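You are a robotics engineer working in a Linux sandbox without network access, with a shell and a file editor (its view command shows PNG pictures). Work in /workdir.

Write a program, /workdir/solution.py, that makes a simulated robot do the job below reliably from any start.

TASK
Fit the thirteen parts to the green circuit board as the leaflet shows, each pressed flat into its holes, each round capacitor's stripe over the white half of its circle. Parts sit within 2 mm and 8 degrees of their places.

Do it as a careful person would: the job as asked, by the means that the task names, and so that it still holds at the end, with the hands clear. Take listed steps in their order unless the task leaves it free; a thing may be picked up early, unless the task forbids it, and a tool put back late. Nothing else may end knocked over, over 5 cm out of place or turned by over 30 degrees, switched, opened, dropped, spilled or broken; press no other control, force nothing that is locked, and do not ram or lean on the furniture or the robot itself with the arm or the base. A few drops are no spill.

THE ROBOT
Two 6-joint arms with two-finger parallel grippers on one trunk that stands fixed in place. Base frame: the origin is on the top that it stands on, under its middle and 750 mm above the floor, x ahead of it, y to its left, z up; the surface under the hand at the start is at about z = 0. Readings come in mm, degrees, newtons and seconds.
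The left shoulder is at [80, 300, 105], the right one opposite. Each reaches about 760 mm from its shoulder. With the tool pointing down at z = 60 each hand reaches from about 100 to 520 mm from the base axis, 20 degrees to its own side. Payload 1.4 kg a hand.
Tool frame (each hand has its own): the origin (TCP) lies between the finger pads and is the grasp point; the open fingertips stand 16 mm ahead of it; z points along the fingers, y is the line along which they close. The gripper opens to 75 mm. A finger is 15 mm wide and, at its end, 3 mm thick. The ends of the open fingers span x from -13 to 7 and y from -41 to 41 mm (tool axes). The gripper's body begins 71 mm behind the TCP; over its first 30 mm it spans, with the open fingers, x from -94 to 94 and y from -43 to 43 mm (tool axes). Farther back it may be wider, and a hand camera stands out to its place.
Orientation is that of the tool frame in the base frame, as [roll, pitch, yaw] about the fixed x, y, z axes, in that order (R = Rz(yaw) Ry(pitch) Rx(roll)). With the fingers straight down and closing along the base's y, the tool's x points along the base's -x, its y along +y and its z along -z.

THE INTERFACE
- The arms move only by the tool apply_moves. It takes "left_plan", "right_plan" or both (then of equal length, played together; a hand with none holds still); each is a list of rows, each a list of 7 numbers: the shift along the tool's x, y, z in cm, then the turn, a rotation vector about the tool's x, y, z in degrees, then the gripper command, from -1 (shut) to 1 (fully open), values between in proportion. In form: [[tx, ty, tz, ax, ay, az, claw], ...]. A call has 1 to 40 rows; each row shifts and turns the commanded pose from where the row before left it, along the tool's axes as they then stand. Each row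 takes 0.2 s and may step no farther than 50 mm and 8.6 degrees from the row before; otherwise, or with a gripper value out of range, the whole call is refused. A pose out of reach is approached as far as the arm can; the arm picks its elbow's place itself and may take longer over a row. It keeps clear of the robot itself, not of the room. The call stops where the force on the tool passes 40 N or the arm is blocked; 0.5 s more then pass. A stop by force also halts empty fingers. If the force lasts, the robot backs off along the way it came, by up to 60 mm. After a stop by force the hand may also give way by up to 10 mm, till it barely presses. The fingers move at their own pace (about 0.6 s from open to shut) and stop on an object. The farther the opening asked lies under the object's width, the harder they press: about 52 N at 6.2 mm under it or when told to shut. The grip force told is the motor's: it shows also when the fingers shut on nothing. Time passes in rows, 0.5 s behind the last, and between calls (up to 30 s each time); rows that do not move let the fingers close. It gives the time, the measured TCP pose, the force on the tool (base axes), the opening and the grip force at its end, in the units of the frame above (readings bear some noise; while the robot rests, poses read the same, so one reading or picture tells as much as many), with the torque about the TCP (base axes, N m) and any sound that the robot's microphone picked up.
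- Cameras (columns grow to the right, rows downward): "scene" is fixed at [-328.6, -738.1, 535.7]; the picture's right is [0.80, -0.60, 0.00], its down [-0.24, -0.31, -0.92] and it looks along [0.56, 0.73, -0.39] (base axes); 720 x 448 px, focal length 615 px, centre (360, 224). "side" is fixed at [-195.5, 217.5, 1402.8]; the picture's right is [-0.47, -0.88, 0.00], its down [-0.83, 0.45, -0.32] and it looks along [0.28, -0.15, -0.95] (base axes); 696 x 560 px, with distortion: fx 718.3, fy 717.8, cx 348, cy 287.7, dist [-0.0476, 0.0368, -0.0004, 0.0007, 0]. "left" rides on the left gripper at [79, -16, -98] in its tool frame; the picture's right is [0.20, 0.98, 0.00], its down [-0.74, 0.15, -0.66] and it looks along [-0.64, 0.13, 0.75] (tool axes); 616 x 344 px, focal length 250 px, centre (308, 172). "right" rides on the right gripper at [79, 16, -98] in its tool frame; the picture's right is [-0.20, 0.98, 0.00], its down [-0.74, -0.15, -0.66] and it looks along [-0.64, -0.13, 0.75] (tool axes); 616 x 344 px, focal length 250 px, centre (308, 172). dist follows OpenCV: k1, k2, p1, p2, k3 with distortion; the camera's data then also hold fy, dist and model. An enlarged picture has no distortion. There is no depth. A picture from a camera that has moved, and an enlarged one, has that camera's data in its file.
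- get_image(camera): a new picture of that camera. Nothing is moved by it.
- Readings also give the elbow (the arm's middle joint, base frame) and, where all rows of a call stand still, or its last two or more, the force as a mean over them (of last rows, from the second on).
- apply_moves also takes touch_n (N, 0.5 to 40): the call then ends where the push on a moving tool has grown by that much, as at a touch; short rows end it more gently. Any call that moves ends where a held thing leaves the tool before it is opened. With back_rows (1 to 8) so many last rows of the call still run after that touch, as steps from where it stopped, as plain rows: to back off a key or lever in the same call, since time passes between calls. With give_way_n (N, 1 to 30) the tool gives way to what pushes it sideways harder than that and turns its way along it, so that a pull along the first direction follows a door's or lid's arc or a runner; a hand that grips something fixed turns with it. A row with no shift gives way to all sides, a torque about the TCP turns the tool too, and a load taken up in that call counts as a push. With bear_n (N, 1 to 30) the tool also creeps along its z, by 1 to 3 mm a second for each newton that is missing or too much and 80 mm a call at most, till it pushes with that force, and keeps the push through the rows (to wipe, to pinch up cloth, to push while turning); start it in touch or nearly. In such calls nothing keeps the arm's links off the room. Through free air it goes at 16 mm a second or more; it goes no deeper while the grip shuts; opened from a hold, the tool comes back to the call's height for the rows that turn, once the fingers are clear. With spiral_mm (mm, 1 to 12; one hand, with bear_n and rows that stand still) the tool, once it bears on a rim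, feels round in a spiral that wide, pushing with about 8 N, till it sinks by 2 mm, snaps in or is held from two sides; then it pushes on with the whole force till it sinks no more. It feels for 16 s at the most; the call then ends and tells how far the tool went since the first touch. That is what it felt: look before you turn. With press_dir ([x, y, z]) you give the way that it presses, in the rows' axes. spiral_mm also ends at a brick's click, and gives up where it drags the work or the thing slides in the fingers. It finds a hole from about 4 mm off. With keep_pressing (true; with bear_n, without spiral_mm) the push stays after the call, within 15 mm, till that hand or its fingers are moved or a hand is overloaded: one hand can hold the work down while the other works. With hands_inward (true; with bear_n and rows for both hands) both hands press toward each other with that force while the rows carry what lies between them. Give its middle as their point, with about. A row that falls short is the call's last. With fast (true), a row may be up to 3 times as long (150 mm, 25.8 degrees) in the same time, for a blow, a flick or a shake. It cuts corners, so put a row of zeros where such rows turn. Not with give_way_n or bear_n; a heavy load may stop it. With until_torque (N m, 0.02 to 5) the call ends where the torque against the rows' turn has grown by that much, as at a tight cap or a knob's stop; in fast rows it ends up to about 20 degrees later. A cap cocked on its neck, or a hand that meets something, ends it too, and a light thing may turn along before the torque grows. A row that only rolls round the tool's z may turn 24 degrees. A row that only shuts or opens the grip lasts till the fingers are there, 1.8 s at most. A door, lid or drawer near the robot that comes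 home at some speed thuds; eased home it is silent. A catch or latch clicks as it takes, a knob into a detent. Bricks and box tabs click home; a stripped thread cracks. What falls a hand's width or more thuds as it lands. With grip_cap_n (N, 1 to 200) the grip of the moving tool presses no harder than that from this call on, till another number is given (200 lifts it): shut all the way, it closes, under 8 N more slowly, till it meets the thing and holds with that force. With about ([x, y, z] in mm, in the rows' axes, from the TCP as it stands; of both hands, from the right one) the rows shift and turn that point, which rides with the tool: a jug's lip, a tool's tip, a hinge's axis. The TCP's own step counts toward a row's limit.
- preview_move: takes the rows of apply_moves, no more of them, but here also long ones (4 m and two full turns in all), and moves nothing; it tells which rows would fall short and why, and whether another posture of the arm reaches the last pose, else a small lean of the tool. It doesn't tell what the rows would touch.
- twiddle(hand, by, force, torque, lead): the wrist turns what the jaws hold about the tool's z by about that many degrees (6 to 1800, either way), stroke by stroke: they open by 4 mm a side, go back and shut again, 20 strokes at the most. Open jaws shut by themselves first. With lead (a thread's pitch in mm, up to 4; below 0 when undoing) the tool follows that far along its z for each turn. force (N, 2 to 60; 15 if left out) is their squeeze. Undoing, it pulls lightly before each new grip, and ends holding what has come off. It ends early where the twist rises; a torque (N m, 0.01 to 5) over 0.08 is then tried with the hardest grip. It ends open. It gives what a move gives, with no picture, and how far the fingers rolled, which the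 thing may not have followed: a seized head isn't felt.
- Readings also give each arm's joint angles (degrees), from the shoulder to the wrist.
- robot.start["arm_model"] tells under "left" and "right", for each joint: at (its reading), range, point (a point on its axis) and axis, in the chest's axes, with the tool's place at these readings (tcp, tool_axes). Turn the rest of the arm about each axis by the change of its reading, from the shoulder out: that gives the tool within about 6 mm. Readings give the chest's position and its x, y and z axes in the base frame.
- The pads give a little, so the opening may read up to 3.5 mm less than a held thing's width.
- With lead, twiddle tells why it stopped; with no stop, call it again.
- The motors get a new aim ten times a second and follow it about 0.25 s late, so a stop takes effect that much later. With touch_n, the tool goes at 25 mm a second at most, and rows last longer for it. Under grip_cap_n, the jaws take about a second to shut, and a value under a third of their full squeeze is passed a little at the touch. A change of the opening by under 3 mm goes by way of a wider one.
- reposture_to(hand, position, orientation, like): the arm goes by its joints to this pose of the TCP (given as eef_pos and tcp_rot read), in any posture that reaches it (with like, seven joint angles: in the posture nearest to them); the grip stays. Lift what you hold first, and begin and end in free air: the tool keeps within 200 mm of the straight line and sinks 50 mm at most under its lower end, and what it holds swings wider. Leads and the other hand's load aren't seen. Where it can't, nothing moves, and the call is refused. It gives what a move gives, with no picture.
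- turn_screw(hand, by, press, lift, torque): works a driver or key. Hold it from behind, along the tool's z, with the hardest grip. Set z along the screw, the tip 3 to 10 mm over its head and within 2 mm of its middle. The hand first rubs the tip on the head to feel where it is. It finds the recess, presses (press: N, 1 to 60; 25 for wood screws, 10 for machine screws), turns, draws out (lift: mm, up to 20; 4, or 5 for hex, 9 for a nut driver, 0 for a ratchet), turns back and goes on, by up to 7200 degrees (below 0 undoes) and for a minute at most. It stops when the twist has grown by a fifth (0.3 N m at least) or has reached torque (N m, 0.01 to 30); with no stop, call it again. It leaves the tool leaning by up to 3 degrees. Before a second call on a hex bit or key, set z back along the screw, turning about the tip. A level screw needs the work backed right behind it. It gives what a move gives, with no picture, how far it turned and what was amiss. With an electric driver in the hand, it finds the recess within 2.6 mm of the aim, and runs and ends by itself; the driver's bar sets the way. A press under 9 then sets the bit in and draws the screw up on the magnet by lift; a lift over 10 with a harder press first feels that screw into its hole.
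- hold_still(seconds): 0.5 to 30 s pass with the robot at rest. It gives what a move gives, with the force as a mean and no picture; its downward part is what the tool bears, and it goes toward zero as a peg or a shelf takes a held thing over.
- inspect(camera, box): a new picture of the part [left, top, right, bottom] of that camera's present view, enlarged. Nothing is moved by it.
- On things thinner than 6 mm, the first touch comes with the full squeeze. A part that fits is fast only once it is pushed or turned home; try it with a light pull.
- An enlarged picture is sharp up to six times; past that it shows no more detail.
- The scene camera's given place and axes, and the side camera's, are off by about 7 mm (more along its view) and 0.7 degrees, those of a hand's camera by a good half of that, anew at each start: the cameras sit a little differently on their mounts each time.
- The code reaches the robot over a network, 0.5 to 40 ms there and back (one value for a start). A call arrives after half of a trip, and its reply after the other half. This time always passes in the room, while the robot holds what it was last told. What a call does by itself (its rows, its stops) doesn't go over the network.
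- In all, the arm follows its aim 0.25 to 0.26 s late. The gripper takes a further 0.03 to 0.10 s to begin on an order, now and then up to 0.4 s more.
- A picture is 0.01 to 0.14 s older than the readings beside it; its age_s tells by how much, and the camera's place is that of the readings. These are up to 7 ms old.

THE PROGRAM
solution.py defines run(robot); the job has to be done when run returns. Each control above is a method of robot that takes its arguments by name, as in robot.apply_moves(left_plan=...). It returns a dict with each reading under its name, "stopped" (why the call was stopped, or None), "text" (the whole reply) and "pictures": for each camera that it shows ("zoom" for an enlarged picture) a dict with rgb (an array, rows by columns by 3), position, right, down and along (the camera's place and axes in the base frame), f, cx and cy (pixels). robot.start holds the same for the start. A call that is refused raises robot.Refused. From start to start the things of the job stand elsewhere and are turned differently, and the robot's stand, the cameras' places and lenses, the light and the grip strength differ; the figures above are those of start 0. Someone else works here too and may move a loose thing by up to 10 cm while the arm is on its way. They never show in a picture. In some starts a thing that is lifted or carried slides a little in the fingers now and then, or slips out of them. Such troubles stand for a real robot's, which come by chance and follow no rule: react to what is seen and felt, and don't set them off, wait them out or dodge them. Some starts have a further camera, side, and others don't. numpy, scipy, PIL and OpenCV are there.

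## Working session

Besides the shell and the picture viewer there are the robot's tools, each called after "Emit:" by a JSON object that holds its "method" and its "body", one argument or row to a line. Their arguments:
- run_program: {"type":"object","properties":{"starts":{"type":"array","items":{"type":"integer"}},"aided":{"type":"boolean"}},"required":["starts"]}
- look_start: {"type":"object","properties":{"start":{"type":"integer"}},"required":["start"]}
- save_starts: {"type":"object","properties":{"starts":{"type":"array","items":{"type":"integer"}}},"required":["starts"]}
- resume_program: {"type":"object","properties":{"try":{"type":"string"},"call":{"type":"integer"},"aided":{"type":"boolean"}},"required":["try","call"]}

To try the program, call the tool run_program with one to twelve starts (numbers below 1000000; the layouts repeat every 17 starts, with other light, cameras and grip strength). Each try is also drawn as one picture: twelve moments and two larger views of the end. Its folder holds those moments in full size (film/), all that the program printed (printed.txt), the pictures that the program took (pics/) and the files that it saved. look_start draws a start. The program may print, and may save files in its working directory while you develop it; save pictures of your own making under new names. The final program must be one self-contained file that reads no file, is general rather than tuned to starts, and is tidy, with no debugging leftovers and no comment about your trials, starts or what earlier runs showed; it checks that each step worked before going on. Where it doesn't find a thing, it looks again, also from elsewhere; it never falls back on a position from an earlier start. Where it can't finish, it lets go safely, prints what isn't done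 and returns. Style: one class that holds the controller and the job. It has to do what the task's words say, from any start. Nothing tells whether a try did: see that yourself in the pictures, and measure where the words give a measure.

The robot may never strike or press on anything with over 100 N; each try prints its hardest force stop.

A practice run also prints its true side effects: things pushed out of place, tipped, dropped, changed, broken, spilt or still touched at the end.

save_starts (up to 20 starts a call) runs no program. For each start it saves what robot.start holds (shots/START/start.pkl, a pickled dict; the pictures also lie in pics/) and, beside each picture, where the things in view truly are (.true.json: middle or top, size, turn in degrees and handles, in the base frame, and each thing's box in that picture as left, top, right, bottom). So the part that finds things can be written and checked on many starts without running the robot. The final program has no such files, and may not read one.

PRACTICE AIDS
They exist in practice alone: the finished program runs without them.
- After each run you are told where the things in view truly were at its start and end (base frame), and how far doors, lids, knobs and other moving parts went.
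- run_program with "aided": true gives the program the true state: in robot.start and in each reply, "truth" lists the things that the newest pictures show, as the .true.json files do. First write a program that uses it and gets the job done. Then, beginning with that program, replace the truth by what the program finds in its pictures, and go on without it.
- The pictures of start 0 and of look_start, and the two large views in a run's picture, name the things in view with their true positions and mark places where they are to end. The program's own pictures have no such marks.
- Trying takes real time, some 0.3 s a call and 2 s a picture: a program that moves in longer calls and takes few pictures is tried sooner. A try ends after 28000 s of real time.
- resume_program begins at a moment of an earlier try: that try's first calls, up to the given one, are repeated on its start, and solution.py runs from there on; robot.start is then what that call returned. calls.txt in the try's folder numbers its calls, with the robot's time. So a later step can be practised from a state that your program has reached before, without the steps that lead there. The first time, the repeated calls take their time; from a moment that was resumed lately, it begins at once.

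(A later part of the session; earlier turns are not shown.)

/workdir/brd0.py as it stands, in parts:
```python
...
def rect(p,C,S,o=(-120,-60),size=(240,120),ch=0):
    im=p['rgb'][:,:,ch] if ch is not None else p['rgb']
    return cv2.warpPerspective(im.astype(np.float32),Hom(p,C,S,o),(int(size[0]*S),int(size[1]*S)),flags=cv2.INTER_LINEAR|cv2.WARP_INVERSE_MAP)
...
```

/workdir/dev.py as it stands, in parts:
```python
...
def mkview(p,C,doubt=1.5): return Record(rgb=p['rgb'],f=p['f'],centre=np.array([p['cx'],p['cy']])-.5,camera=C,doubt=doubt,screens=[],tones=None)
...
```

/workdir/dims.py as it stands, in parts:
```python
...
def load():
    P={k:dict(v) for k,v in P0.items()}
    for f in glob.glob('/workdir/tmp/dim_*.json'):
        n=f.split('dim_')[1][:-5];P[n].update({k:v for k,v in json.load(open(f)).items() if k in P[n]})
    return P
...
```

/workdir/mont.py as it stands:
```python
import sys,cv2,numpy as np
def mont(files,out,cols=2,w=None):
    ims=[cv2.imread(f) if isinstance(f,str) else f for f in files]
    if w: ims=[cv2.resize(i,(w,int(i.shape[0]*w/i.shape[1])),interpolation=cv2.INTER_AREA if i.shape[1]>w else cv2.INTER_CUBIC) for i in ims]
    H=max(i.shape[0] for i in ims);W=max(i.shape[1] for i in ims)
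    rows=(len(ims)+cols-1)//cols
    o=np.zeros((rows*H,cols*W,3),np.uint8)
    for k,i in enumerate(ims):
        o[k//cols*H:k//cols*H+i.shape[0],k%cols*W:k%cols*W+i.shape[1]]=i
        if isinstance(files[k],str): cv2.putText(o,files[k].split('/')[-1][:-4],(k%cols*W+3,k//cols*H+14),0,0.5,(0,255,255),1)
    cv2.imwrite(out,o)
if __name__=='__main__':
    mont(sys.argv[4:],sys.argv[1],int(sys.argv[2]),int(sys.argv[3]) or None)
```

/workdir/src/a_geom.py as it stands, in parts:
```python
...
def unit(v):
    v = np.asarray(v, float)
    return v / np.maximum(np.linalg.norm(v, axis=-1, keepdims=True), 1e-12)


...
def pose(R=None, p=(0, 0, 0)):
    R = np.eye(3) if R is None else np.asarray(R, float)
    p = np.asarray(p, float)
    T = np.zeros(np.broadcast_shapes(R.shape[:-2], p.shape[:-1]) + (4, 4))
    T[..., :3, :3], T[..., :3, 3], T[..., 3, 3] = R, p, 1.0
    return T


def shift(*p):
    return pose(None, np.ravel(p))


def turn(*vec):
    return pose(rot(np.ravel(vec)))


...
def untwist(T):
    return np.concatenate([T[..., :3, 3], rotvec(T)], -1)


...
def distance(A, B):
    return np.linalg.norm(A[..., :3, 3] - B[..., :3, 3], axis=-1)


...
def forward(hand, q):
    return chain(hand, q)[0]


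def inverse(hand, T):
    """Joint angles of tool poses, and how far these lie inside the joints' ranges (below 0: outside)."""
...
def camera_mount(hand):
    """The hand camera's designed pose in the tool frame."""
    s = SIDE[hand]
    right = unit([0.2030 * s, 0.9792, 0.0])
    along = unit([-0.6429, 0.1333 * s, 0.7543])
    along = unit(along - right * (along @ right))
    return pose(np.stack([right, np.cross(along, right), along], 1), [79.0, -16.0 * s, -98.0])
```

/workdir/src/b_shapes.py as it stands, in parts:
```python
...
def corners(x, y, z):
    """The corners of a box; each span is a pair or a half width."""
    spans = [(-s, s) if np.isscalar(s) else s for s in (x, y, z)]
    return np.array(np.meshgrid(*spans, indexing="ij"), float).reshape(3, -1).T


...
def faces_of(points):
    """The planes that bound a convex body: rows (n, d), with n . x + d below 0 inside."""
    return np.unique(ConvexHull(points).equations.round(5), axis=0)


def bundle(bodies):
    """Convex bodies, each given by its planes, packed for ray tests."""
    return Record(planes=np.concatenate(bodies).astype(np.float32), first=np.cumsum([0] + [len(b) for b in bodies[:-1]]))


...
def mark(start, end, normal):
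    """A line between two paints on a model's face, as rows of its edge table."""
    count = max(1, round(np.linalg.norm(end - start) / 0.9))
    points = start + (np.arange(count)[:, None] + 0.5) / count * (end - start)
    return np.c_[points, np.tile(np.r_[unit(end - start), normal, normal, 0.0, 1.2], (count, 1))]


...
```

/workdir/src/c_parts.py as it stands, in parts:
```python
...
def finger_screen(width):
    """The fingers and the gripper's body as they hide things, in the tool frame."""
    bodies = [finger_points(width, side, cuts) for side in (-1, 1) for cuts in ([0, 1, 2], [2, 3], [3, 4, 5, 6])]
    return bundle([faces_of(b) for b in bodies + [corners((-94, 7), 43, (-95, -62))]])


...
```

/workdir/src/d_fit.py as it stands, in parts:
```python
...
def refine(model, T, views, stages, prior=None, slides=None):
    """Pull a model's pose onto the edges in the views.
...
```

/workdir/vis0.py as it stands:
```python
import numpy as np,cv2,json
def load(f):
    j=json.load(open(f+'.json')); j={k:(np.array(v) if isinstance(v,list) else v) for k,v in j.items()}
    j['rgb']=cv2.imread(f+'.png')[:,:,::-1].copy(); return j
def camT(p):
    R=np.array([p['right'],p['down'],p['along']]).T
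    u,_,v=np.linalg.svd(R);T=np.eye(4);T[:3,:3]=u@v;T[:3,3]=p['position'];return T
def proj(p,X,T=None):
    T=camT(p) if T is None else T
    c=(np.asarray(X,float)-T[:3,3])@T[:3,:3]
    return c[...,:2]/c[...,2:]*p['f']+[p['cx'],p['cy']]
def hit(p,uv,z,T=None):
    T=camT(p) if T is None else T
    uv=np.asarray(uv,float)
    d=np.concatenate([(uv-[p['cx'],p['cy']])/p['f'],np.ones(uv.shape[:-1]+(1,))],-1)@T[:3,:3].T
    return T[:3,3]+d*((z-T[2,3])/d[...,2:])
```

```bash
cd /workdir; cat dev.py rig.py brd0.py devcal.py; cat solution.py
```

```text
import glob,pickle,sys,os
for _f in sorted(glob.glob('/workdir/src/[a-l]_*.py')): exec(compile(open(_f).read(),_f,'exec'))
np.set_printoptions(precision=2,suppress=True,linewidth=200)
from mont import mont
LONG=dict(trafo='transformer',small='small capacitor',large='large capacitor',silver='silver heat sink',black='black heat sink',film='film capacitor')
def mkview(p,C,doubt=1.5): return Record(rgb=p['rgb'],f=p['f'],centre=np.array([p['cx'],p['cy']])-.5,camera=C,doubt=doubt,screens=[],tones=None)
def overlay(model,T,view,slide=(0,0),S=340,pad=1.08,draw=True):
    ctr=carry(T,[model.middle])[0]+view.camera[:3,:2]@np.array(slide,float);C=view.camera;al=unit(ctr-C[:3,3]);r=unit(np.cross(al,UP+[.01,0,0]));R=np.stack([r,np.cross(al,r),al],1)
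    f=S/2/(model.radius*pad)*np.linalg.norm(ctr-C[:3,3]);v=Record(camera=pose(R,C[:3,3]),f=f,centre=np.array([S/2-.5]*2))
    g=np.stack(np.meshgrid(np.arange(S),np.arange(S)),-1);rays=np.dstack([(g-v.centre)/f,np.ones((S,S))])@R.T
    im=sample(view.rgb,project(view,C[:3,3]+rays*100)[0]);im=(255*(im[:,:,::-1]/255.)**.7).astype(np.uint8).copy()
    if draw:
        p,a,w=seen_edges(model,carry(inv(T),[C[:3,3]])[0]);p=carry(T,p)+C[:3,:2]@np.array(slide,float);ok=unscreened(view,p)
        for u,ww in zip(project(v,p[ok])[0],w[ok]): cv2.circle(im,tuple(np.round(u*16).astype(int).tolist()),11,(0,0,255) if ww>.45 else (255,0,255),-1,cv2.LINE_AA,4)
    return im
import numpy as np, time, pickle
from kin import *
np.set_printoptions(precision=1,suppress=True,linewidth=200)
H=('left','right')
def mount(h):
    s=1 if h=='left' else -1
    al=np.array([-79,16*s,98-5.]);al/=np.linalg.norm(al)
    r=np.array([16*s,79,0.]);r/=np.linalg.norm(r)
    return T_(np.array([r,np.cross(al,r),al]).T,[79,-16*s,-98])
class Rig:
    def __init__(s,robot):
        s.r=robot;s.last=robot.start;s.log=[];s.hist=[]
        s.arm={h:Arm(robot.start,h) for h in H} if 'arm_model' in robot.start else {h:Arm(pickle.load(open('/workdir/shots/0/start.pkl','rb')),h) for h in H}
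        s.cmd={h:pose(robot.start,h) for h in H};s.g={h:robot.start[h+'_gripper_width']/37.5-1 for h in H}
        s.qc={h:s.q(h) for h in H};s.truth=robot.start.get('truth')
        s.start={k:v for k,v in robot.start.items()}
    def q(s,h): return np.array(s.last[h+'_joint angles'])[J]
    def rows(s,h,Ts):
        out=[];A=s.cmd[h]
        for T in Ts:
            D=inv(A)@T;out.append([float(x) for x in (*D[:3,3]/10,*rlog(D[:3,:3]),np.clip(s.g[h],-1,1))]);A=T
        s.cmd[h]=A;return out
    def play(s,h,Ts,quiet=False,**k):
        for i in range(0,len(Ts),40):
            s.last=s.r.apply_moves(**{h+'_plan':s.rows(h,Ts[i:i+40])},**k)
        s.hist.append(dict(h=h,cmd=s.cmd[h].copy(),qc=s.qc[h].copy(),read={k:v for k,v in s.last.items() if k not in('pictures','text')}))
        M=pose(s.last,h);T=s.cmd[h]
        if not quiet or s.last['stopped']: print(h,'cmd',T[:3,3],'err',M[:3,3]-T[:3,3],'dq',s.q(h)-s.qc[h],'F',s.last[h+'_wrist_force'],s.last[h+'_gripper_width'],s.last['stopped'],[s.last[k] for k in s.last if 'reach' in k])
    def goq(s,h,q,still=1,step=30,ang=7,**k):
        a=s.qc[h];A=s.arm[h];n=1
        while True:
            Ts=[A.fk(a+(q-a)*i/n) for i in range(1,n+1)]
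            P=[s.cmd[h]]+Ts
            m=max(max(np.linalg.norm(x[:3,3]-y[:3,3])/step,np.linalg.norm(rlog(x[:3,:3].T@y[:3,:3]))/ang) for x,y in zip(P,P[1:]))
            if m<=1 or n>200:break
            n=max(n+1,int(n*m))
        s.qc[h]=np.array(q,float);s.play(h,Ts+[Ts[-1]]*still,**k)
    def go(s,h,T,g=None,still=1,step=25,ang=7,**k):
        if g is not None:s.g[h]=g
        A=s.cmd[h];d=T[:3,3]-A[:3,3];w=rlog(A[:3,:3].T@T[:3,:3])
        n=max(1,int(np.ceil(max(np.linalg.norm(d)/step,np.linalg.norm(w)/ang))))
        Ts=[T_(A[:3,:3]@rv(w*i/n),A[:3,3]+d*i/n) for i in range(1,n+1)]
        q=s.arm[h].ik(T,s.qc[h])
        if q is not None:s.qc[h]=q
        s.play(h,Ts+[T]*still,**k)
    def pic(s,cam,box=None,tag=None):
        r=s.r.get_image(camera=cam) if box is None else s.r.inspect(camera=cam,box=[float(b) for b in box])
        p=list(r['pictures'].values())[0]
        s.log.append(dict(cam=cam,box=box,pic=p,tag=tag,n=len(s.hist),truth=r.get('truth'),read={k:v for k,v in s.last.items() if k not in('pictures','truth','text')},cmd={h:v.copy() for h,v in s.cmd.items()}))
        return p
    def save(s): pickle.dump(dict(log=s.log,hist=s.hist,start=s.start),open('log.pkl','wb'))
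GP=np.array([[x,y,z] for x,z in[(0,16),(-94,-55),(15,-55),(-94,-100),(-80,-180),(-10,-180),(-100,-230)] for y in(-55,55)]+[[x,y,z] for x in(65,100) for y in(-35,35) for z in(-115,-82)],float)
def safe(A,q,zmin=55):
    T=A.fk(q);P=GP@T[:3,:3].T+T[:3,3]
    if P[:,2].min()<zmin: return False
    if (P[:,0]>385+0.3*P[:,2]).any(): return False
    if (np.hypot(P[:,0],P[:,1])<130).any(): return False
    if (np.hypot(P[:,0]-60,np.abs(P[:,1])-300)<130).any(): return False
    return True
def safe_path(A,a,b,zmin=55): return all(safe(A,a+(b-a)*t,zmin) for t in np.linspace(0.1,1,10))
def look(A,h,target,dist,elev,az,roll,q=None):
    """tool pose whose camera looks at target"""
    e,a=np.radians([elev,az]);al=-np.array([np.cos(e)*np.cos(a),np.cos(e)*np.sin(a),np.sin(e)])
    r=np.array([np.sin(a),-np.cos(a),0]);R=np.array([r,np.cross(al,r),al]).T@rv([0,0,roll])
    return T_(R,np.array(target)-al*dist)@inv(mount(h))
import numpy as np,cv2,pickle
from kin import *
from vis0 import camT
from scipy.optimize import least_squares
px=lambda *a:(np.array(a,float).reshape(-1,2)-[750,420])/[6,-6]
RECTS=[px(151,205,219,368),px(338,229,394,343),px(495,204,718,306),px(1011,180,1234,282),px(1311,209,1390,312),px(778,299,1001,535),px(109,488,213,639),px(302,505,455,620)]
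CIRC=[(px(618.5,562)[0],13.1,1),(px(1117,452)[0],7,1),(px(1118,621)[0],7,1),(px(1292,620)[0],7,1),(px(1291,452)[0],7.2,0)]
HOLES=px(185,220,185,352,366,263,366,308.5,522,249,690,249,606,283,1038,224,1206,224,1122,258,1338,237,1338,283,841,327,936,327,811,507,967,507,190,537,190,589,339,532,417,532,339,593,417,593,588.5,562,648.5,562,1102,452,1132,452,1103,621,1133,621,1277,620,1307,620,1273,452,1309,452)
def template(S,holes=HOLES):
    K=4*S if S<5 else 2*S
    im=np.full((int(120*K),int(240*K)),70,np.uint8)
    P=lambda p:tuple(np.round(((np.array(p)+[120,60])*K-0.5)*16).astype(int).tolist())
    cv2.rectangle(im,P((-108,-48)),P((108,48)),50,-1,8,4)
    for r in RECTS:
        lo,hi=r.min(0),r.max(0)
        cv2.rectangle(im,P(lo-.35),P(hi+.35),240,-1,8,4);cv2.rectangle(im,P(lo+.35),P(hi-.35),50,-1,8,4)
    for c,r,h in CIRC:
        cv2.circle(im,P(c),int((r+.35)*K*16),240,-1,8,4);cv2.circle(im,P(c),int((r-.35)*K*16),50,-1,8,4)
        if h: cv2.ellipse(im,P(c),(int(r*K*16),)*2,0,90,270,240,-1,8,4)
    for c in holes:
        cv2.circle(im,P(c),int(1.8*K*16),240,-1,8,4);cv2.circle(im,P(c),int(1.0*K*16),30,-1,8,4)
    return cv2.resize(im,(int(240*S),int(120*S)),interpolation=cv2.INTER_AREA).astype(np.float32)
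def Kmat(p): return np.array([[p['f'],0,p['cx']-.5],[0,p['f'],p['cy']-.5],[0,0,1]])
def Hom(p,C,S,o=(-120,-60)):
    "C camera in board frame; maps template px to image px"
    E=inv(C);return Kmat(p)@E[:3][:,[0,1,3]]@np.array([[1/S,0,o[0]+.5/S],[0,1/S,o[1]+.5/S],[0,0,1]])
def rect(p,C,S,o=(-120,-60),size=(240,120),ch=0):
    im=p['rgb'][:,:,ch] if ch is not None else p['rgb']
    return cv2.warpPerspective(im.astype(np.float32),Hom(p,C,S,o),(int(size[0]*S),int(size[1]*S)),flags=cv2.INTER_LINEAR|cv2.WARP_INVERSE_MAP)
def pj(p,C,X):
    X=np.asarray(X,float)
    if X.shape[-1]==2:X=np.c_[X,np.zeros(len(X))]
    c=(X-C[:3,3])@C[:3,:3];return c[:,:2]/c[:,2:]*p['f']+[p['cx']-.5,p['cy']-.5]
TP={}
def match(p,C,S,pts,half,search,thr,blur=0.25):
    if S not in TP:TP[S]=cv2.GaussianBlur(template(S),(0,0),blur*S)
    t=TP[S];r=rect(p,C,S);out=[];h=int(half*S);s=int(search*S)
    t=cv2.copyMakeBorder(t,h+s,h+s,h+s,h+s,cv2.BORDER_REPLICATE);r=cv2.copyMakeBorder(r,h+s,h+s,h+s,h+s,cv2.BORDER_CONSTANT)
    for k,c in enumerate(pts):
        i,j=np.round((c+[120,60])*S).astype(int)+h+s
        m=cv2.matchTemplate(r[j-h-s:j+h+s,i-h-s:i+h+s],t[j-h:j+h,i-h:i+h],cv2.TM_CCOEFF_NORMED)
        _,v,_,(x,y)=cv2.minMaxLoc(m)
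        if v<thr or not(0<x<2*s and 0<y<2*s):continue
        dx=.5*(m[y,x-1]-m[y,x+1])/(m[y,x-1]-2*v+m[y,x+1]-1e-9);dy=.5*(m[y-1,x]-m[y+1,x])/(m[y-1,x]-2*v+m[y+1,x]-1e-9)
        out.append((k,pj(p,C,[c+np.array([x+dx-s,y+dy-s])/S])[0],v))
    return out
def mv(C,x): return C@T_(rv(x[3:]),x[:3])
def solve(obs,C,pw,fs):
    def f(x):
        D=mv(C,x);return np.concatenate([((pj(p,D,X)-U)/p['f']*250).ravel() for p,X,U in obs]+[x*pw])
    r=least_squares(f,np.zeros(6),loss='cauchy',f_scale=fs);return mv(C,r.x),r
CEN=np.array([r.mean(0) for r in RECTS]+[c[0] for c in CIRC])
def locate(ps,C):
    p=ps[0]
    if 1 not in TP:TP[1]=cv2.GaussianBlur(template(1),(0,0),.6)
    best=(-9,)
    t=cv2.GaussianBlur(TP[1],(0,0),1.2);t=t-cv2.GaussianBlur(t,(0,0),5)
    for sc in(-12,0,12):
      for a in np.arange(-9,10,3):
        D=T_(rv([0,0,a]),[0,0,sc])@C
        r=rect(p,D,1,(-170,-110),(340,220),None);g=cv2.blur(((r[...,1]>1.35*r[...,0])&(r[...,1]>40)).astype(np.float32),(7,7))>.35
        r=r[...,0];r=np.clip(r-cv2.medianBlur(r.astype(np.uint8),9),0,60)*g
        m=cv2.matchTemplate(cv2.GaussianBlur(r.astype(np.float32),(0,0),1.2),t,cv2.TM_CCORR);_,v,_,(x,y)=cv2.minMaxLoc(m)
        if v>best[0]:best=(v,T_(None,[50-x,50-y,0])@D)
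    C=best[1]
    for S,half,search,thr,pw,fs in((2,14,8,.45,.05,2),(2,12,4,.5,.02,1),(4,5,2,.6,.01,.5)):
        pts=CEN if half>10 else HOLES
        m=match(p,C,S,pts,half,search,thr)
        if len(m)<4:return None
        C,r=solve([(p,pts[[k[0] for k in m]],np.array([k[1] for k in m]))],C,pw,fs)
    for it in range(2):
        obs=[];ms=[]
        for p in ps:
            m=match(p,C,8,HOLES,2.4,1,.75 if p['f']>300 else .7);ms.append(m)
            if m:obs.append((p,HOLES[[k[0] for k in m]],np.array([k[1] for k in m])))
        if sum(map(len,ms))<10:return None
        C,r=solve(obs,C,.002,.2)
    return C,ms,np.median(np.abs(r.fun[:-6]))
if __name__=='__main__':
    out=[]
    for run,yb in(('005_start0',-70),('005_start1',30)):
        D=pickle.load(open(f'runs/{run}/log.pkl','rb'));L=D['log'];B=T_(rv([0,0,-90]),[282,yb,20])
        for i in range(0,len(L),2):
            ps=[L[i]['pic'],L[i+1]['pic']]
            r=locate(ps,inv(B)@camT(ps[0]))
            if r is None: print(run,i,'fail');continue
            out.append(dict(run=run,h=L[i]['cam'],i=i,C=r[0],ms=r[1],res=r[2],ps=[{k:v for k,v in p.items() if k!='rgb'} for p in ps],read=L[i]['read'],hist=D['hist'][:L[i]['n']][-2:]))
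    print(len(out),np.round([o['res'] for o in out],2),[len(o['ms'][1]) for o in out])
    pickle.dump(out,open('tmp/cal0.pkl','wb'))
import numpy as np,cv2,pickle
from scipy.optimize import least_squares
exec(open('/workdir/src/a_geom.py').read())
import brd0,kfit
from vis0 import camT
brd0.HOLES[:]=kfit.X
RECT2=[((-94,22),(11,27)),((-64,22),(9,19)),((-24,27),(37,17)),((62,31),(37,17)),((100,26),(13,17)),((23,0),(37,39)),((-98,-24),(17,25)),((-62,-24),(25,19))]
brd0.RECTS[:]=[np.array([np.subtract(c,np.divide(s,2)),np.add(c,np.divide(s,2))]) for c,s in RECT2]
brd0.CIRC[:]=[(np.array(c,float),r,h) for c,r,h in[((-22,-24),13.1,1),((61,-6),7,1),((61,-34),7,1),((90,-34),7,1),((90,-6),7.2,0)]]
PLAY=np.array([.19,.05,.03,.1,.11,.08])
def qof(h,p): return inverse(h,camT(p)@inv(camera_mount(h)))[0]
class Cal:
    def __init__(s,B): s.B0=B;s.x=np.zeros(6+2*18);s.obs=[]
    def par(s,h,x=None):
        x=s.x if x is None else x;k=6+18*(h=='right');return x[k:k+6],x[k+6:k+12],x[k+12:k+18]
    def cam(s,h,q,side=0,x=None):
        m,o,c=s.par(h,x);return forward(h,q+o+c*gravity_torque(h,q)+PLAY*side)@camera_mount(h)@twist(m)
    def B(s,x=None): return s.B0@twist((s.x if x is None else x)[:6]*[1,1,1,0,0,1])
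    def fit(s):
        sig=np.r_[30,30,.5,1,1,5,np.tile([3,3,3,.4,.4,.4,1.2,.6,.8,2.5,1.5,1.5,.01,.1,.15,.4,.4,.3],2)]
        def res(x):
            out=[]
            for h in HANDS:
                O=[o for o in s.obs if o[0]==h]
                if not O:continue
                E=shift(0,0,-170)@inv(s.cam(h,np.array([o[1] for o in O]),np.array([o[2] for o in O]),x))@s.B(x)@np.array([o[3] for o in O])@shift(0,0,170)
                out.append((untwist(E)/[.4,.4,.4,.12,.12,.12]).ravel())
            return np.concatenate(out+[x/sig])
        r=least_squares(res,s.x,loss='soft_l1');s.x=r.x;return np.sqrt(np.mean(r.fun[:-42]**2))
import sys; sys.path.insert(0,'/workdir')
from rig import Rig,GP
from devcal import *
def clear(h,T):
    P=carry(T,GP);return (P[...,2].min(-1)>60)&(P[...,0].max(-1)<380)&(np.hypot(P[...,0],P[...,1]).min(-1)>110)&(np.hypot(P[...,0]-60,np.abs(P[...,1])-300).min(-1)>120)
def find(n,tgt,d,seed):
    rng=np.random.default_rng(seed);N=150000
    qa=rng.uniform([-20,-20,80,-40,30,-110],[50,40,150,85,150,110],(N,6));TA=forward('right',qa);k=clear('right',TA)&(TA[:,1,3]>-200)&(TA[:,1,3]<-20)&(TA[:,2,3]<200);qa,TA=np.tile(qa[k],(8,1)),np.tile(TA[k],(8,1,1));N=len(qa)
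    v=TA[:,:3,:3]@unit(n);r=unit(np.cross(v,rng.normal(size=(N,3))));R=np.stack([r,np.cross(-v,r),-v],-1)@rot(np.c_[rng.uniform(-20,-12,N),rng.uniform(-15,15,N),np.zeros(N)])
    TB=pose(R,carry(TA,[tgt])[:,0]+v*d)@inv(camera_mount('left'));qb,room=inverse('left',TB);k=np.where((room>5)&clear('left',TB))[0]
    k=[i for i in k[:3000] if carry(TB[i],GP)[:,1].min()-carry(TA[i],GP)[:,1].max()>15]
    if not k:return None
    i=k[np.argmax(v[k,2]+room[k]/100)];return qa[i],qb[i]
def run(robot):
    c=Rig(robot);home={h:inverse(h,pose(TOOL_DOWN,[280,300*SIDE[h],140]))[0] for h in HANDS}
    for h in HANDS:c.goq(h,home[h],quiet=True)
    for h in HANDS:
        for g in(1,.5,0,-.5,-.8,-1):
            c.g[h]=g;c.goq(h,home[h],still=5,quiet=True);c.pic(h,tag=('own',g));c.pic(h,[308-110,172-50,308+110,172+73],tag=('ownz',g))
    tgt=np.array([-20,0,-35.])
    for i,n in enumerate(([0,1,0],[0,-1,0],[1,0,0.],[-1,0,0],[0,0,1],[.6,.6,.5],[-.6,-.6,.5])):
        r=find(np.array(n,float),tgt,250,i)
        if r is None: print('no',n);continue
        c.goq('right',r[0],quiet=True,still=0);c.goq('left',r[1],quiet=True)
        for g in(-1,0.):
            c.g['right']=g;c.goq('right',r[0],quiet=True,still=4);TA=forward('right',c.q('right'))
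            p=c.pic('left',tag=('por',g,i));u,v=brd0.pj(p,camT(p),carry(TA,[tgt]))[0];v=max(v,76);u=np.clip(u,135,481)
            c.pic('left',[u-135,v-75,u+135,v+75],tag=('porz',g,i))
            u,v=brd0.pj(p,camT(p),carry(TA,[[0,0,-3]]))[0];v=max(v,36);c.pic('left',[u-62,v-35,u+62,v+35],tag=('porzz',g,i))
        c.goq('left',home['left'],quiet=True,still=0)
    c.save()
if __name__=='__main__':
    for i,n in enumerate(([0,1,0],[0,-1,0],[1,0,0.],[-1,0,0],[0,0,1],[.6,.6,.5],[-.6,-.6,.5])):print(find(np.array(n,float),np.array([-20,0,-35.]),250,i))
```

View /workdir/start0/pics/000_scene.png

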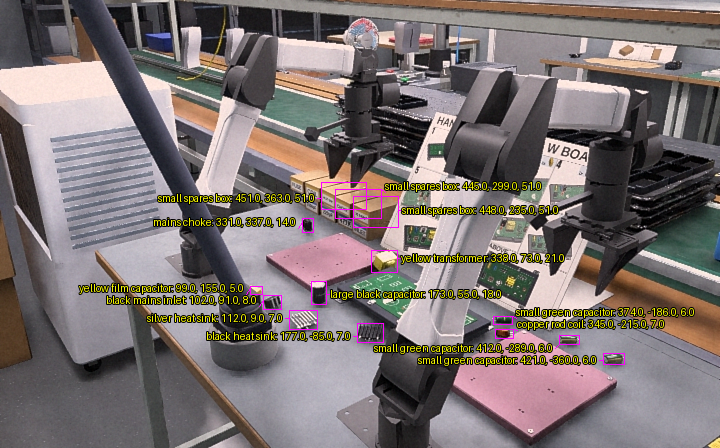

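View /workdir/start0/pics/000_side.png

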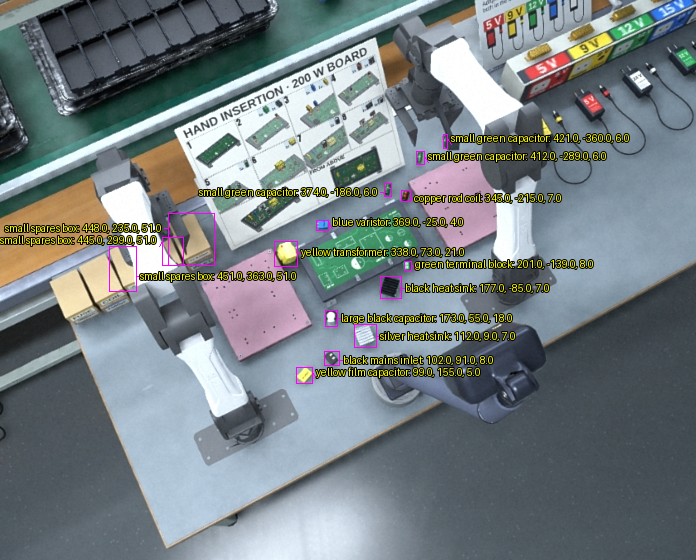

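```bash
cd /workdir; export OMP_NUM_THREADS=1; sed -n 1,25p kfit.py; python3 - <<'E'
import pickle,glob,numpy as np,json
for k in range(17):
    try:s=pickle.load(open(f'shots/{k}/start.pkl','rb'))
    except Exception as e: print(k,'none');continue
    print(k,s['left_eef_pos'],s['left_tcp_rot'],s['right_eef_pos'],s['chest position'],list(s['pictures']))
print([k for k in s]); p=s['pictures']['left']; print({k:v for k,v in p.items() if k!='rgb'})
names={}
for f in glob.glob('shots/*/pics/*.true.json')+glob.glob('shots/*/*.true.json'):
    d=json.load(open(f))
    for t in (d if isinstance(d,list) else d.get('things',[])): names.setdefault(t['name'],t)
for n,t in names.items(): print(n,t.get('size'))
E
```

```text
from brd0 import *
from rig import mount
np.set_printoptions(precision=2,suppress=True,linewidth=200)
SL=[((-94,22),[(0,11),(0,-11)]),((-64,22),[(0,3.8),(0,-3.8)]),((-24,27),[(-14,1),(14,1),(0,-4.6)]),((62,31),[(-14,1),(14,1),(0,-4.6)]),((100,26),[(-2,3.8),(-2,-3.8)]),((23,0),[(-8,15),(8,15),(-13,-15),(13,-15)]),((-98,-24),[(5,4.3),(5,-4.3)]),((-62,-24),[(-6.5,5),(6.5,5),(-6.5,-5),(6.5,-5)]),((-22,-24),[(-5,0),(5,0)]),((61,-6),[(-2.5,0),(2.5,0)]),((61,-34),[(-2.5,0),(2.5,0)]),((90,-34),[(-2.5,0),(2.5,0)]),((90,-6),[(-3,0),(3,0)])]
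X=np.array([np.add(c,p) for c,ps in SL for p in ps],float)
if __name__=='__main__':
    X0=np.load('tmp/holes.npy');M,_=cv2.estimateAffinePartial2D(X0,X);print(M*1000);print((X0@M[:,:2].T+M[:,2]-X).T)
    O=pickle.load(open('tmp/cal1.pkl','rb'))
    for o in O:
        obs=[(p,X[[k[0] for k in m]],np.array([k[1] for k in m])) for p,m in zip(o['ps'],o['ms']) if m]
        o['C'],r=solve(obs,o['C'],.0002,.1);o['res']=np.median(np.abs(r.fun[:-6]))
    print(np.mean([o['res'] for o in O]))
    pickle.dump(O,open('tmp/cal2.pkl','wb'))
    for h in('left','right'):
        Ms=np.array([inv(pose(o['read'],h))@camT(o['ps'][0]) for o in O if o['h']==h]);print(Ms.mean(0).round(4)*100,Ms.std(0)[:3,3])
    s=pickle.load(open('shots/0/start.pkl','rb'))
    for h in('left','right'):
        A=Arm(s,h);E=np.array([np.r_[(D:=inv(A.fk(np.array(o['read'][h+'_joint angles'])[J]))@pose(o['read'],h))[:3,3],rlog(D[:3,:3])] for o in O if o['h']==h]);print(E.mean(0),E.std(0))
0 [399.1, 294.0, 125.4] [-179.2, -0.3, -179.5] [397.2, -293.7, 124.7] [0.0, -0.1, 105.1] ['scene', 'right', 'left', 'side']
1 [398.7, 293.6, 115.6] [-179.2, -0.3, -179.8] [397.8, -294.2, 123.1] [-0.2, 0.1, 104.8] ['scene', 'right', 'left', 'side']
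2 [398.5, 293.3, 145.4] [-179.2, -0.2, -179.6] [398.5, -292.8, 121.6] [0.0, -0.0, 104.8] ['scene', 'right', 'left', 'side']
3 [396.8, 293.2, 124.9] [-179.2, -0.3, -179.6] [398.0, -294.0, 122.4] [-0.0, 0.2, 105.0] ['scene', 'right', 'left', 'side']
4 [387.8, 219.9, 128.1] [-179.3, 0.0, 179.5] [397.2, -292.9, 121.2] [0.1, -0.1, 104.9] ['scene', 'right', 'left', 'side']
5 [398.9, 293.7, 128.7] [-179.1, -0.4, -179.6] [397.9, -292.7, 123.8] [-0.1, -0.1, 104.9] ['scene', 'right', 'left', 'side']
6 none
7 [397.3, 293.8, 124.1] [-179.1, 0.0, -179.5] [397.5, -293.6, 123.8] [0.2, -0.1, 104.9] ['scene', 'right', 'left', 'side']
8 [397.9, 293.7, 130.0] [-179.4, -0.1, -179.6] [395.6, -294.4, 129.6] [-0.1, -0.1, 105.1] ['scene', 'right', 'left', 'side']
9 [396.8, 293.7, 113.9] [-179.2, -0.7, -179.4] [398.7, -295.3, 121.2] [-0.0, 0.1, 104.9] ['scene', 'right', 'left', 'side']
10 none
11 [397.9, 293.7, 115.8] [-179.3, 0.0, -179.6] [398.0, -293.7, 121.7] [0.0, 0.1, 105.0] ['scene', 'right', 'left', 'side']
12 [397.8, 293.2, 116.3] [-179.1, -0.5, -179.8] [397.7, -292.8, 123.5] [-0.1, -0.2, 104.9] ['scene', 'right', 'left', 'side']
13 [398.4, 293.0, 110.8] [-179.1, -0.5, -179.6] [398.5, -293.5, 125.2] [-0.1, 0.1, 105.1] ['scene', 'right', 'left', 'side']
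14 [397.9, 293.4, 129.1] [-179.3, -0.7, -179.5] [397.7, -294.1, 125.6] [-0.0, -0.1, 104.9] ['scene', 'right', 'left', 'side']
15 [397.3, 292.6, 112.8] [-179.2, -0.5, -179.6] [398.9, -294.0, 121.3] [0.2, -0.0, 105.1] ['scene', 'right', 'left', 'side']
16 [396.8, 293.3, 116.2] [-179.3, 0.0, -179.6] [398.4, -293.4, 121.7] [-0.0, 0.1, 104.9] ['scene', 'right', 'left', 'side']
['stopped', 'text', 'time_s', 'left_eef_pos', 'left_tcp_rot', 'left_wrist_force', 'left_torque', 'left_gripper_width', 'left_gripper_force', 'left_joint angles', 'left_elbow', 'right_eef_pos', 'right_tcp_rot', 'right_wrist_force', 'right_torque', 'right_gripper_width', 'right_gripper_force', 'right_joint angles', 'right_elbow', 'chest position', 'chest axes', 'pictures', 'arm_model']
{'position': array([318.9, 278.8, 213.5]), 'right': array([-0.2126,  0.977 , -0.0125]), 'down': array([0.7377, 0.1689, 0.6537]), 'along': array([ 0.6408,  0.1298, -0.7566]), 'f': 250.0, 'cx': 308.0, 'cy': 172.0, 'age_s': 0.091}
black mains inlet [16.0, 24.0, 20.0]
yellow film capacitor [10.0, 26.0, 24.0]
blue varistor [8.0, 18.0, 24.0]
mains choke [24.0, 18.0, 28.0]
large black capacitor [25.0, 25.0, 37.0]
silver heat sink [36.0, 14.0, 37.0]
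yellow transformer [36.0, 38.0, 34.0]
black heat sink [36.0, 14.0, 37.0]
green terminal block [12.0, 16.0, 20.0]
copper rod coil [13.0, 13.0, 26.0]
small green capacitor [13.0, 13.0, 30.0]
yellow-label wall adapter [36.0, 26.0, 93.0]
small spares box [58.0, 86.0, 34.0]
yellow-ring barrel plug [11.0, 11.0, 45.0]
leaflet [420.0, 193.0, 265.0]
red-label wall adapter [36.0, 26.0, 93.0]
burn-in chart [300.0, 148.0, 187.0]
```

```bash
cd /workdir; export OMP_NUM_THREADS=1; python3 - <<'E'
import pickle,numpy as np,cv2
from brd0 import rect
O=pickle.load(open('tmp/cal2.pkl','rb'))
D=pickle.load(open('runs/005_start0/log.pkl','rb'))['log']
O=[o for o in O if o['run']=='005_start0']
O.sort(key=lambda o:-o['C'][2,3]/np.linalg.norm(o['C'][:3,3])**2)
o=O[0];print(o['C'][:3,3],D[o['i']+1]['pic']['f'])
a=rect(D[o['i']]['pic'],o['C'],2.6,(-250,-130),(500,230),None)
b=rect(D[o['i']+1]['pic'],o['C'],5,(-130,-70),(260,140),None)
cv2.imwrite('tmp/a.png',np.vstack([a[::-1],b[::-1]])[...,::-1])
E
```

```text
[-16.97423288 -15.9312047  187.31116181] 550.0[ WARN:0@0.577] global loadsave.cpp:1063 imwrite_ Unsupported depth image for selected encoder is fallbacked to CV_8U.
```

View /workdir/tmp/a.png

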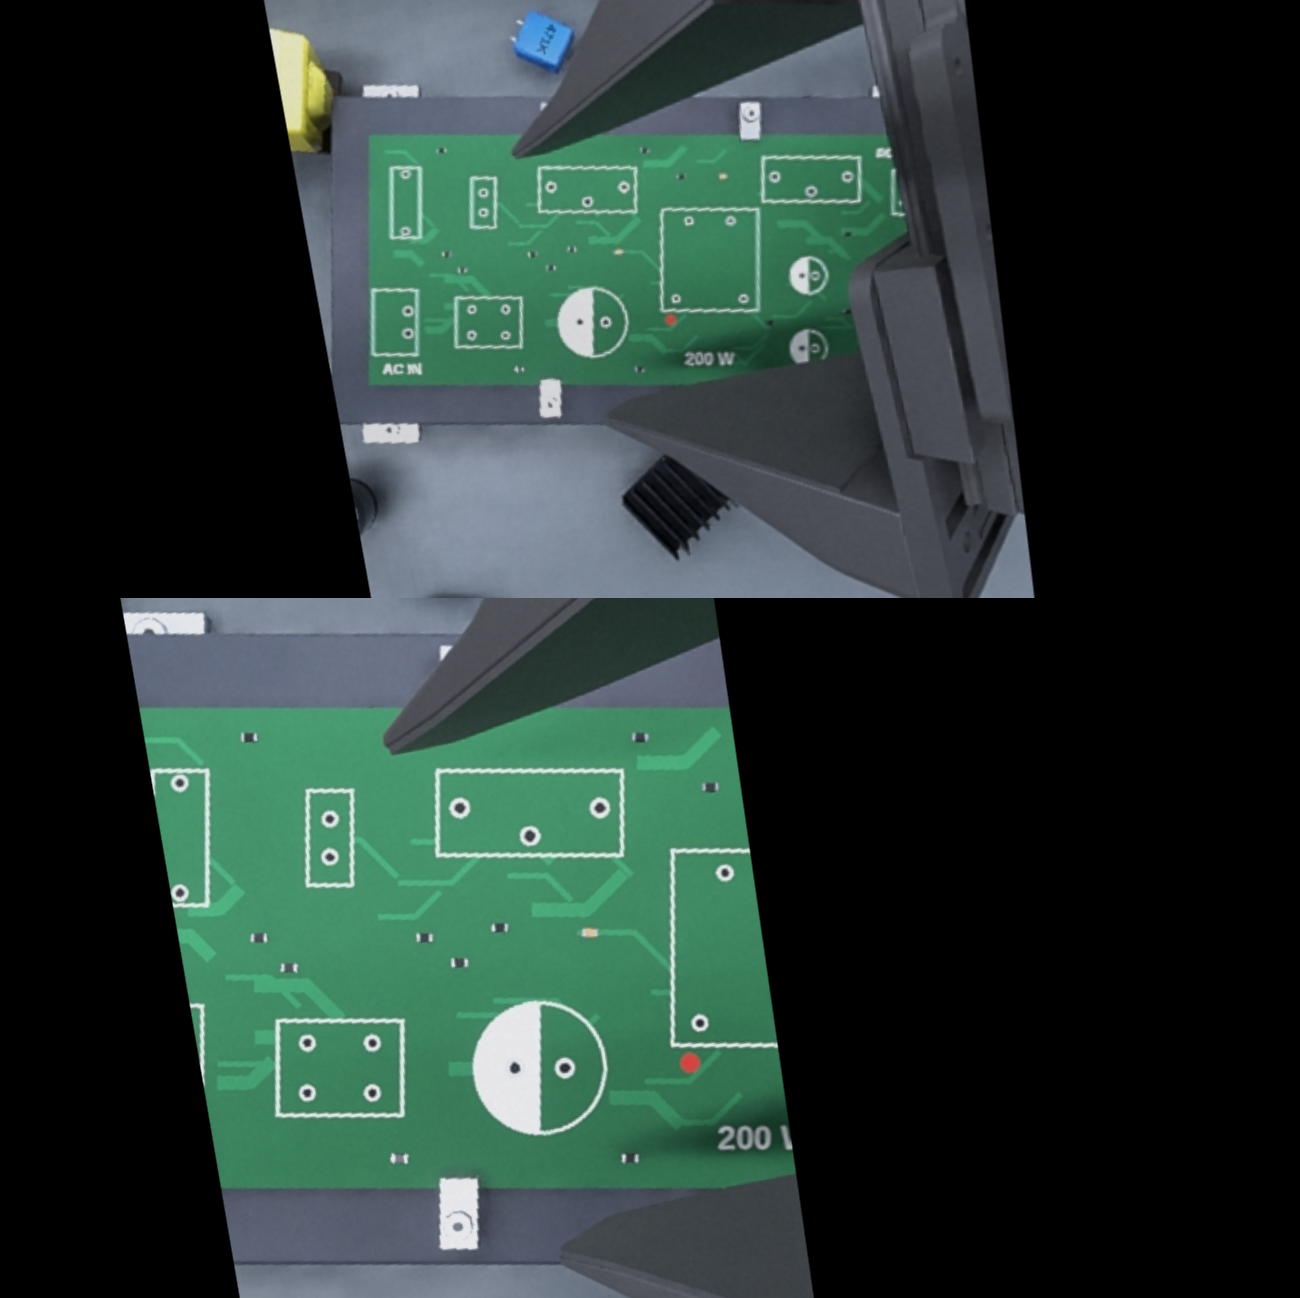

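```bash
cd /workdir; export OMP_NUM_THREADS=1; cat > src/f_board.py <<'E'


# ---------------------------------------------------------------- the board

# The leaflet's steps in their order: a kind of part and its place, in the frame of the board's top face.
STEPS = (("terminal", 100, 26), ("inlet", -98, -24), ("varistor", -64, 22), ("film capacitor", -94, 22),
         ("coil", 90, -6), ("choke", -62, -24), ("small capacitor", 61, -6), ("small capacitor", 61, -34),
         ("small capacitor", 90, -34), ("transformer", 23, 0), ("large capacitor", -22, -24),
         ("silver heat sink", -24, 27), ("black heat sink", 62, 31))
BOARD_HALF, BOARD_HEIGHT = (108.0, 48.0), 20.0
CIRCLES = {"coil": 7.2, "small capacitor": 7.0, "large capacitor": 13.1}


def rectangle(half_x, half_y):
    return np.array([(-half_x, -half_y), (half_x, -half_y), (half_x, half_y), (-half_x, half_y)], float)


def arc(radius, start=0.0, end=360.0):
    a = np.radians(np.linspace(start, end, max(4, round(radius * (end - start) / 90)) + 1))
    return radius * np.c_[np.cos(a), np.sin(a)]


def board_print():
    """The white print on the board, as outlines of areas: each with True where it adds white, False where it takes it off."""
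    areas = []
    for name, u, v in STEPS:
        size, places = KINDS[name][:2]
        if name in CIRCLES:
            inside = arc(CIRCLES[name] - 0.35, *((0, 360) if name == "coil" else (-90, 90)))
            own = [(arc(CIRCLES[name] + 0.35), True), (inside, False)]
        else:
            half = np.array(size[:2]) / 2 + (0.5, 1.5 if "sink" in name else 0.5)
            own = [(rectangle(*half + 0.35), True), (rectangle(*half - 0.35), False)]
        for place in places:
            on_white = name in CIRCLES and name != "coil" and place[0] < 0
            own += [(arc(1.8) + place, True)] * (not on_white) + [(arc(1.0) + place, False)]
        areas += [(outline + (u, v), white) for outline, white in own]
    return areas


def board_model():
    outlines = [np.c_[outline, np.zeros(len(outline))] for outline, _ in board_print()]
    rows = [(mark(a, b, UP), np.linalg.norm(b - a)) for o in outlines for a, b in zip(o, np.roll(o, -1, 0)) if np.abs(b - a).max() > 0.1]
    for row, length in rows:
        row[:, 13] = length / len(row)
    slab = corners(*BOARD_HALF, (-1.6, -0.1))
    return Record(edges=np.concatenate([row for row, _ in rows])[::2], middle=np.zeros(3), body=bundle([faces_of(slab)]))


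def flatten(view, frame, half, grain, image=None):
    """A view's picture as it lies on the plane z = 0 of a frame: columns along x, rows along y."""
    back = inv(view.camera) @ frame
    lens = np.array([[view.f, 0, view.centre[0]], [0, view.f, view.centre[1]], [0, 0, 1]])
    grid = np.array([[grain, 0, grain / 2 - half[0]], [0, grain, grain / 2 - half[1]], [0, 0, 1]])
    plane = back[:3, [0, 1, 3]] @ grid
    size = round(2 * half[0] / grain), round(2 * half[1] / grain)
    flat = cv2.warpPerspective(view.rgb if image is None else image, lens @ plane, size, flags=cv2.INTER_LINEAR | cv2.WARP_INVERSE_MAP)
    flat[plane[2, 0] * np.arange(size[0]) + plane[2, 1] * np.arange(size[1])[:, None] + plane[2, 2] < 20] = 0
    return flat


def green_of(rgb):
    red, green, blue = np.moveaxis(rgb.astype(np.float32) + 4, -1, 0)
    return (green > 1.25 * red) & (green > 1.05 * blue)


def board_candidates(view):
    """Rough poses of the large green patches in a view."""
    frame, half, grain = shift(300, 100, BOARD_HEIGHT), (300, 700), 3.0
    green = cv2.morphologyEx(green_of(flatten(view, frame, half, grain)).astype(np.uint8), cv2.MORPH_CLOSE, np.ones((5, 5)))
    poses = []
    for outline in cv2.findContours(green, cv2.RETR_EXTERNAL, cv2.CHAIN_APPROX_SIMPLE)[0]:
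        if 5000 < cv2.contourArea(outline) * grain ** 2 < 45000:
            centre, sides, angle = cv2.minAreaRect(outline)
            place = frame @ shift(*((np.array(centre) + 0.5) * grain - half), 0)
            poses += [place @ turn(0, 0, angle + 90 * (sides[1] > sides[0]) + flip) for flip in (0, 180)]
    return poses


def match_print(view, guess, reach):
    """The pose near a guess at which the board's print best covers the white lines on green in a view."""
    grain, half = 1.5, np.array([114, 54])
    drawing = np.zeros(8 * half[::-1], np.uint8)
    for outline, white in board_print():
        cv2.fillPoly(drawing, [np.round((outline + half) * 4).astype(np.int32)], 255 * white)
    drawing = cv2.resize(drawing, None, fx=1 / 6, fy=1 / 6, interpolation=cv2.INTER_AREA)

    def lines(image):
        return cv2.GaussianBlur(np.minimum(cv2.morphologyEx(image, cv2.MORPH_TOPHAT, np.ones((5, 5))), 50).astype(np.float32), (0, 0), 1.1)

    pattern = lines(drawing)
    pattern -= cv2.GaussianBlur(pattern, (0, 0), 4)
    smooth = cv2.GaussianBlur(view.rgb, (0, 0), max(0.3, 0.4 * grain * view.f / distance(view.camera, guess)))
    toward = unit(view.camera[:3, 3] - guess[:3, 3]) * distance(view.camera, guess)
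    best = (-np.inf, guess)
    for scale in (-0.05, 0.0, 0.05):
        for angle in np.arange(-3, 4) * 2.5:
            frame = shift(scale * toward) @ guess @ turn(0, 0, angle)
            flat = flatten(view, frame, half + reach, grain, smooth)
            near_green = cv2.blur(green_of(flat).astype(np.float32), (7, 7)) > 0.2
            _, score, _, at = cv2.minMaxLoc(cv2.matchTemplate(lines(flat[..., 0]) * near_green, pattern, cv2.TM_CCORR))
            best = max(best, (score, frame @ shift(*(np.array(at) * grain - reach), 0)), key=lambda pair: pair[0])
    return best[1]


FAR = ((7.0, 3.5, 2.0), (4.5, 2.2, 1.2))


def locate_board(model, view, guess, reach):
    """The board's pose as a view shows it, from a guess that may be off by reach mm."""
    rough = match_print(view, guess, reach)
    loose = np.diag(1 / np.array([15.0, 15, 15, 4, 4, 4]) ** 2)
    blur = max(0.2, 0.5 * distance(view.camera, guess) / view.f)
    return refine(model, rough, [view], FAR + WIDE + ((1.2, 0.3 + blur / 2, blur),) * 2, (rough, loose))
E
cat > t_board.py <<'E'
from dev import *
from vis0 import camT
O=pickle.load(open('tmp/cal2.pkl','rb'));M=board_model();print(len(M.edges))
L={r:pickle.load(open(f'runs/{r}/log.pkl','rb'))['log'] for r in('005_start0','005_start1')}
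out=[]
for o in O:
    p=L[o['run']][o['i']+1]['pic'];v=mkview(p,camT(p),1e-3);T=forward(o['h'],inverse(o['h'],camT(p)@inv(camera_mount(o['h'])))[0]);v.screens=[(T,finger_screen(75))]
    B=pose(rot([0,0,-90]),[282,-70 if o['run'][-1]=='0' else 30,20]);t=time.time()
    f=locate_board(M,v,B,45);ref=v.camera@inv(o['C']);e=untwist(inv(ref)@f.pose)
    out.append(np.r_[e,f.support,f.length,time.time()-t,distance(v.camera,B)/v.f,np.sqrt(np.diag(f.spread))])
out=np.array(out);print(out[::5]);print(np.sqrt((out**2).mean(0)),np.abs(out).max(0),out[:,6].min())
for k in(0,1,2,3,4,5,7,8,9,11,12,13,14,15,16):
    s=pickle.load(open(f'shots/{k}/start.pkl','rb'));r=[]
    for h in HANDS:
        p=s['pictures'][h];v=mkview(p,camT(p),1e-3)
        fs=[locate_board(M,v,B,45) for B in board_candidates(v)]
        r.append([(f.pose[:3,3].round().tolist(),round(f.support,2),round(f.length)) for f in fs if f])
    print(k,r)
E
python3 t_board.py
```

```text
1438
[[   0.04    0.      0.24   -0.11    0.13    0.      0.42  812.01    0.1     0.43    0.03    0.04    0.17    0.15    0.26    0.03]
 [  -0.      0.02    0.28    0.01    0.07    0.04    0.37  815.73    0.07    0.47    0.04    0.05    0.17    0.17    0.33    0.04]
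 [   0.03    0.      0.01   -0.05    0.      0.      0.49  659.43    0.08    0.38    0.06    0.04    0.22    0.16    0.25    0.05]
 [   0.03    0.01   -0.16   -0.     -0.04    0.03    0.44  794.68    0.07    0.46    0.07    0.04    0.14    0.13    0.16    0.06]
 [   0.04   -0.01    0.03   -0.23   -0.12    0.02    0.41  812.17    0.07    0.43    0.03    0.04    0.14    0.15    0.3     0.03]
 [   0.01   -0.09    0.1    -0.56    0.2     0.04    0.45  886.36    0.07    0.42    0.05    0.04    0.12    0.08    0.12    0.04]
 [   0.05    0.02    0.11    0.15   -0.01   -0.02    0.52  721.39    0.07    0.48    0.06    0.06    0.22    0.19    0.23    0.05]
 [  -0.01    0.      0.05   -0.     -0.08    0.01    0.61  651.85    0.07    0.4     0.04    0.04    0.13    0.17    0.27    0.04]
 [   0.01    0.02    0.07    0.15    0.07   -0.02    0.64  530.79    0.07    0.41    0.08    0.04    0.32    0.34    0.29    0.08]
 [   0.03    0.01    0.02    0.07    0.02    0.02    0.51  661.18    0.07    0.43    0.06    0.04    0.37    0.24    0.29    0.05]
 [   0.01   -0.02    0.      0.1    -0.02    0.01    0.56  730.21    0.07    0.44    0.06    0.05    0.18    0.14    0.18    0.05]
 [  -0.16   -0.02    0.15    0.25    0.3     0.02    0.6   782.52    0.08    0.47    0.04    0.16    0.15    0.06    0.12    0.04]
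 [   0.07   -0.03   -0.08    0.01   -0.02    0.03    0.81  461.66    0.06    0.43    0.13    0.11    0.16    0.12    0.15    0.08]
 [  -0.      0.02   -0.07   -0.11   -0.03   -0.01    0.82  613.46    0.07    0.37    0.03    0.04    0.14    0.18    0.29    0.04]
 [  -0.02    0.01   -0.16    0.41    0.04   -0.02    0.75  527.82    0.06    0.44    0.07    0.03    0.58    0.5     0.56    0.06]
 [   0.01    0.03   -0.09    0.03   -0.05   -0.02    0.79  681.43    0.07    0.39    0.05    0.04    0.13    0.09    0.14    0.04]
 [   0.02    0.01   -0.07   -0.02   -0.01    0.01    0.72  787.66    0.08    0.44    0.05    0.05    0.23    0.14    0.18    0.04]
 [  -0.08    0.01   -0.12   -0.06    0.06    0.02    0.78  631.63    0.07    0.45    0.07    0.1     0.15    0.13    0.19    0.05]
 [   0.19    0.01    0.7     0.9     0.02   -0.03    0.36  735.2     0.07    0.44    0.04    0.05    0.21    0.2     0.28    0.05]
 [   0.04    0.27    1.28    1.95    0.6     0.08    0.39  633.19    0.07    0.46    0.08    0.05    0.26    0.31    0.48    0.07]
 [   0.06    0.01   -0.91   -0.53   -0.15    0.12    0.46 1031.77    0.09    0.46    0.09    0.04    0.13    0.07    0.09    0.05]
 [   0.16   -0.08   -0.09   -0.29   -0.37   -0.03    0.42  644.63    0.07    0.41    0.09    0.09    0.19    0.1     0.15    0.06]
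 [   0.06    0.08    0.24   -0.59    0.28   -0.04    0.35  646.13    0.07    0.42    0.06    0.04    0.18    0.19    0.3     0.07]
 [   0.28    0.03    0.49    0.85   -0.71   -0.29    0.4   744.01    0.07    0.45    0.08    0.06    0.22    0.13    0.16    0.05]]
[  0.08   0.08   0.48   0.7    0.24   0.08   0.56 690.8    0.07   0.43   0.07   0.07   0.27   0.22   0.28   0.05] [   0.36    0.45    2.52    3.93    1.12    0.34    0.84 1031.77    0.1     0.52    0.2     0.23    1.05    0.78    0.76    0.09] 0.31254933309320443
0 [[([533.0, 61.0, 26.0], np.float64(0.14), 972), ([506.0, 10.0, 22.0], np.float64(0.21), 445)], [([455.0, -148.0, 7.0], np.float64(0.16), 1056), ([482.0, -83.0, 7.0], np.float64(0.15), 839)]]
1 [[], []]
2 [[], []]
3 [[], []]
4 [[], [([455.0, -394.0, 38.0], np.float64(0.18), 1063), ([481.0, -328.0, 21.0], np.float64(0.2), 1031)]]
5 [[], []]
7 [[], []]
8 [[], [([470.0, -520.0, 33.0], np.float64(0.21), 969), ([490.0, -469.0, 5.0], np.float64(0.19), 1009)]]
9 [[], []]
11 [[], []]
12 [[], []]
13 [[], [([432.0, -133.0, 39.0], np.float64(0.16), 794), ([475.0, -78.0, 12.0], np.float64(0.14), 777)]]
14 [[], [([527.0, -116.0, 35.0], np.float64(0.17), 841), ([541.0, -45.0, 25.0], np.float64(0.19), 648), ([467.0, -315.0, 6.0], np.float64(0.12), 1112), ([467.0, -345.0, 5.0], np.float64(0.15), 1089)]]
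15 [[], []]
16 [[], [([462.0, -405.0, 35.0], np.float64(0.16), 1054), ([494.0, -349.0, 20.0], np.float64(0.17), 1084)]]
```

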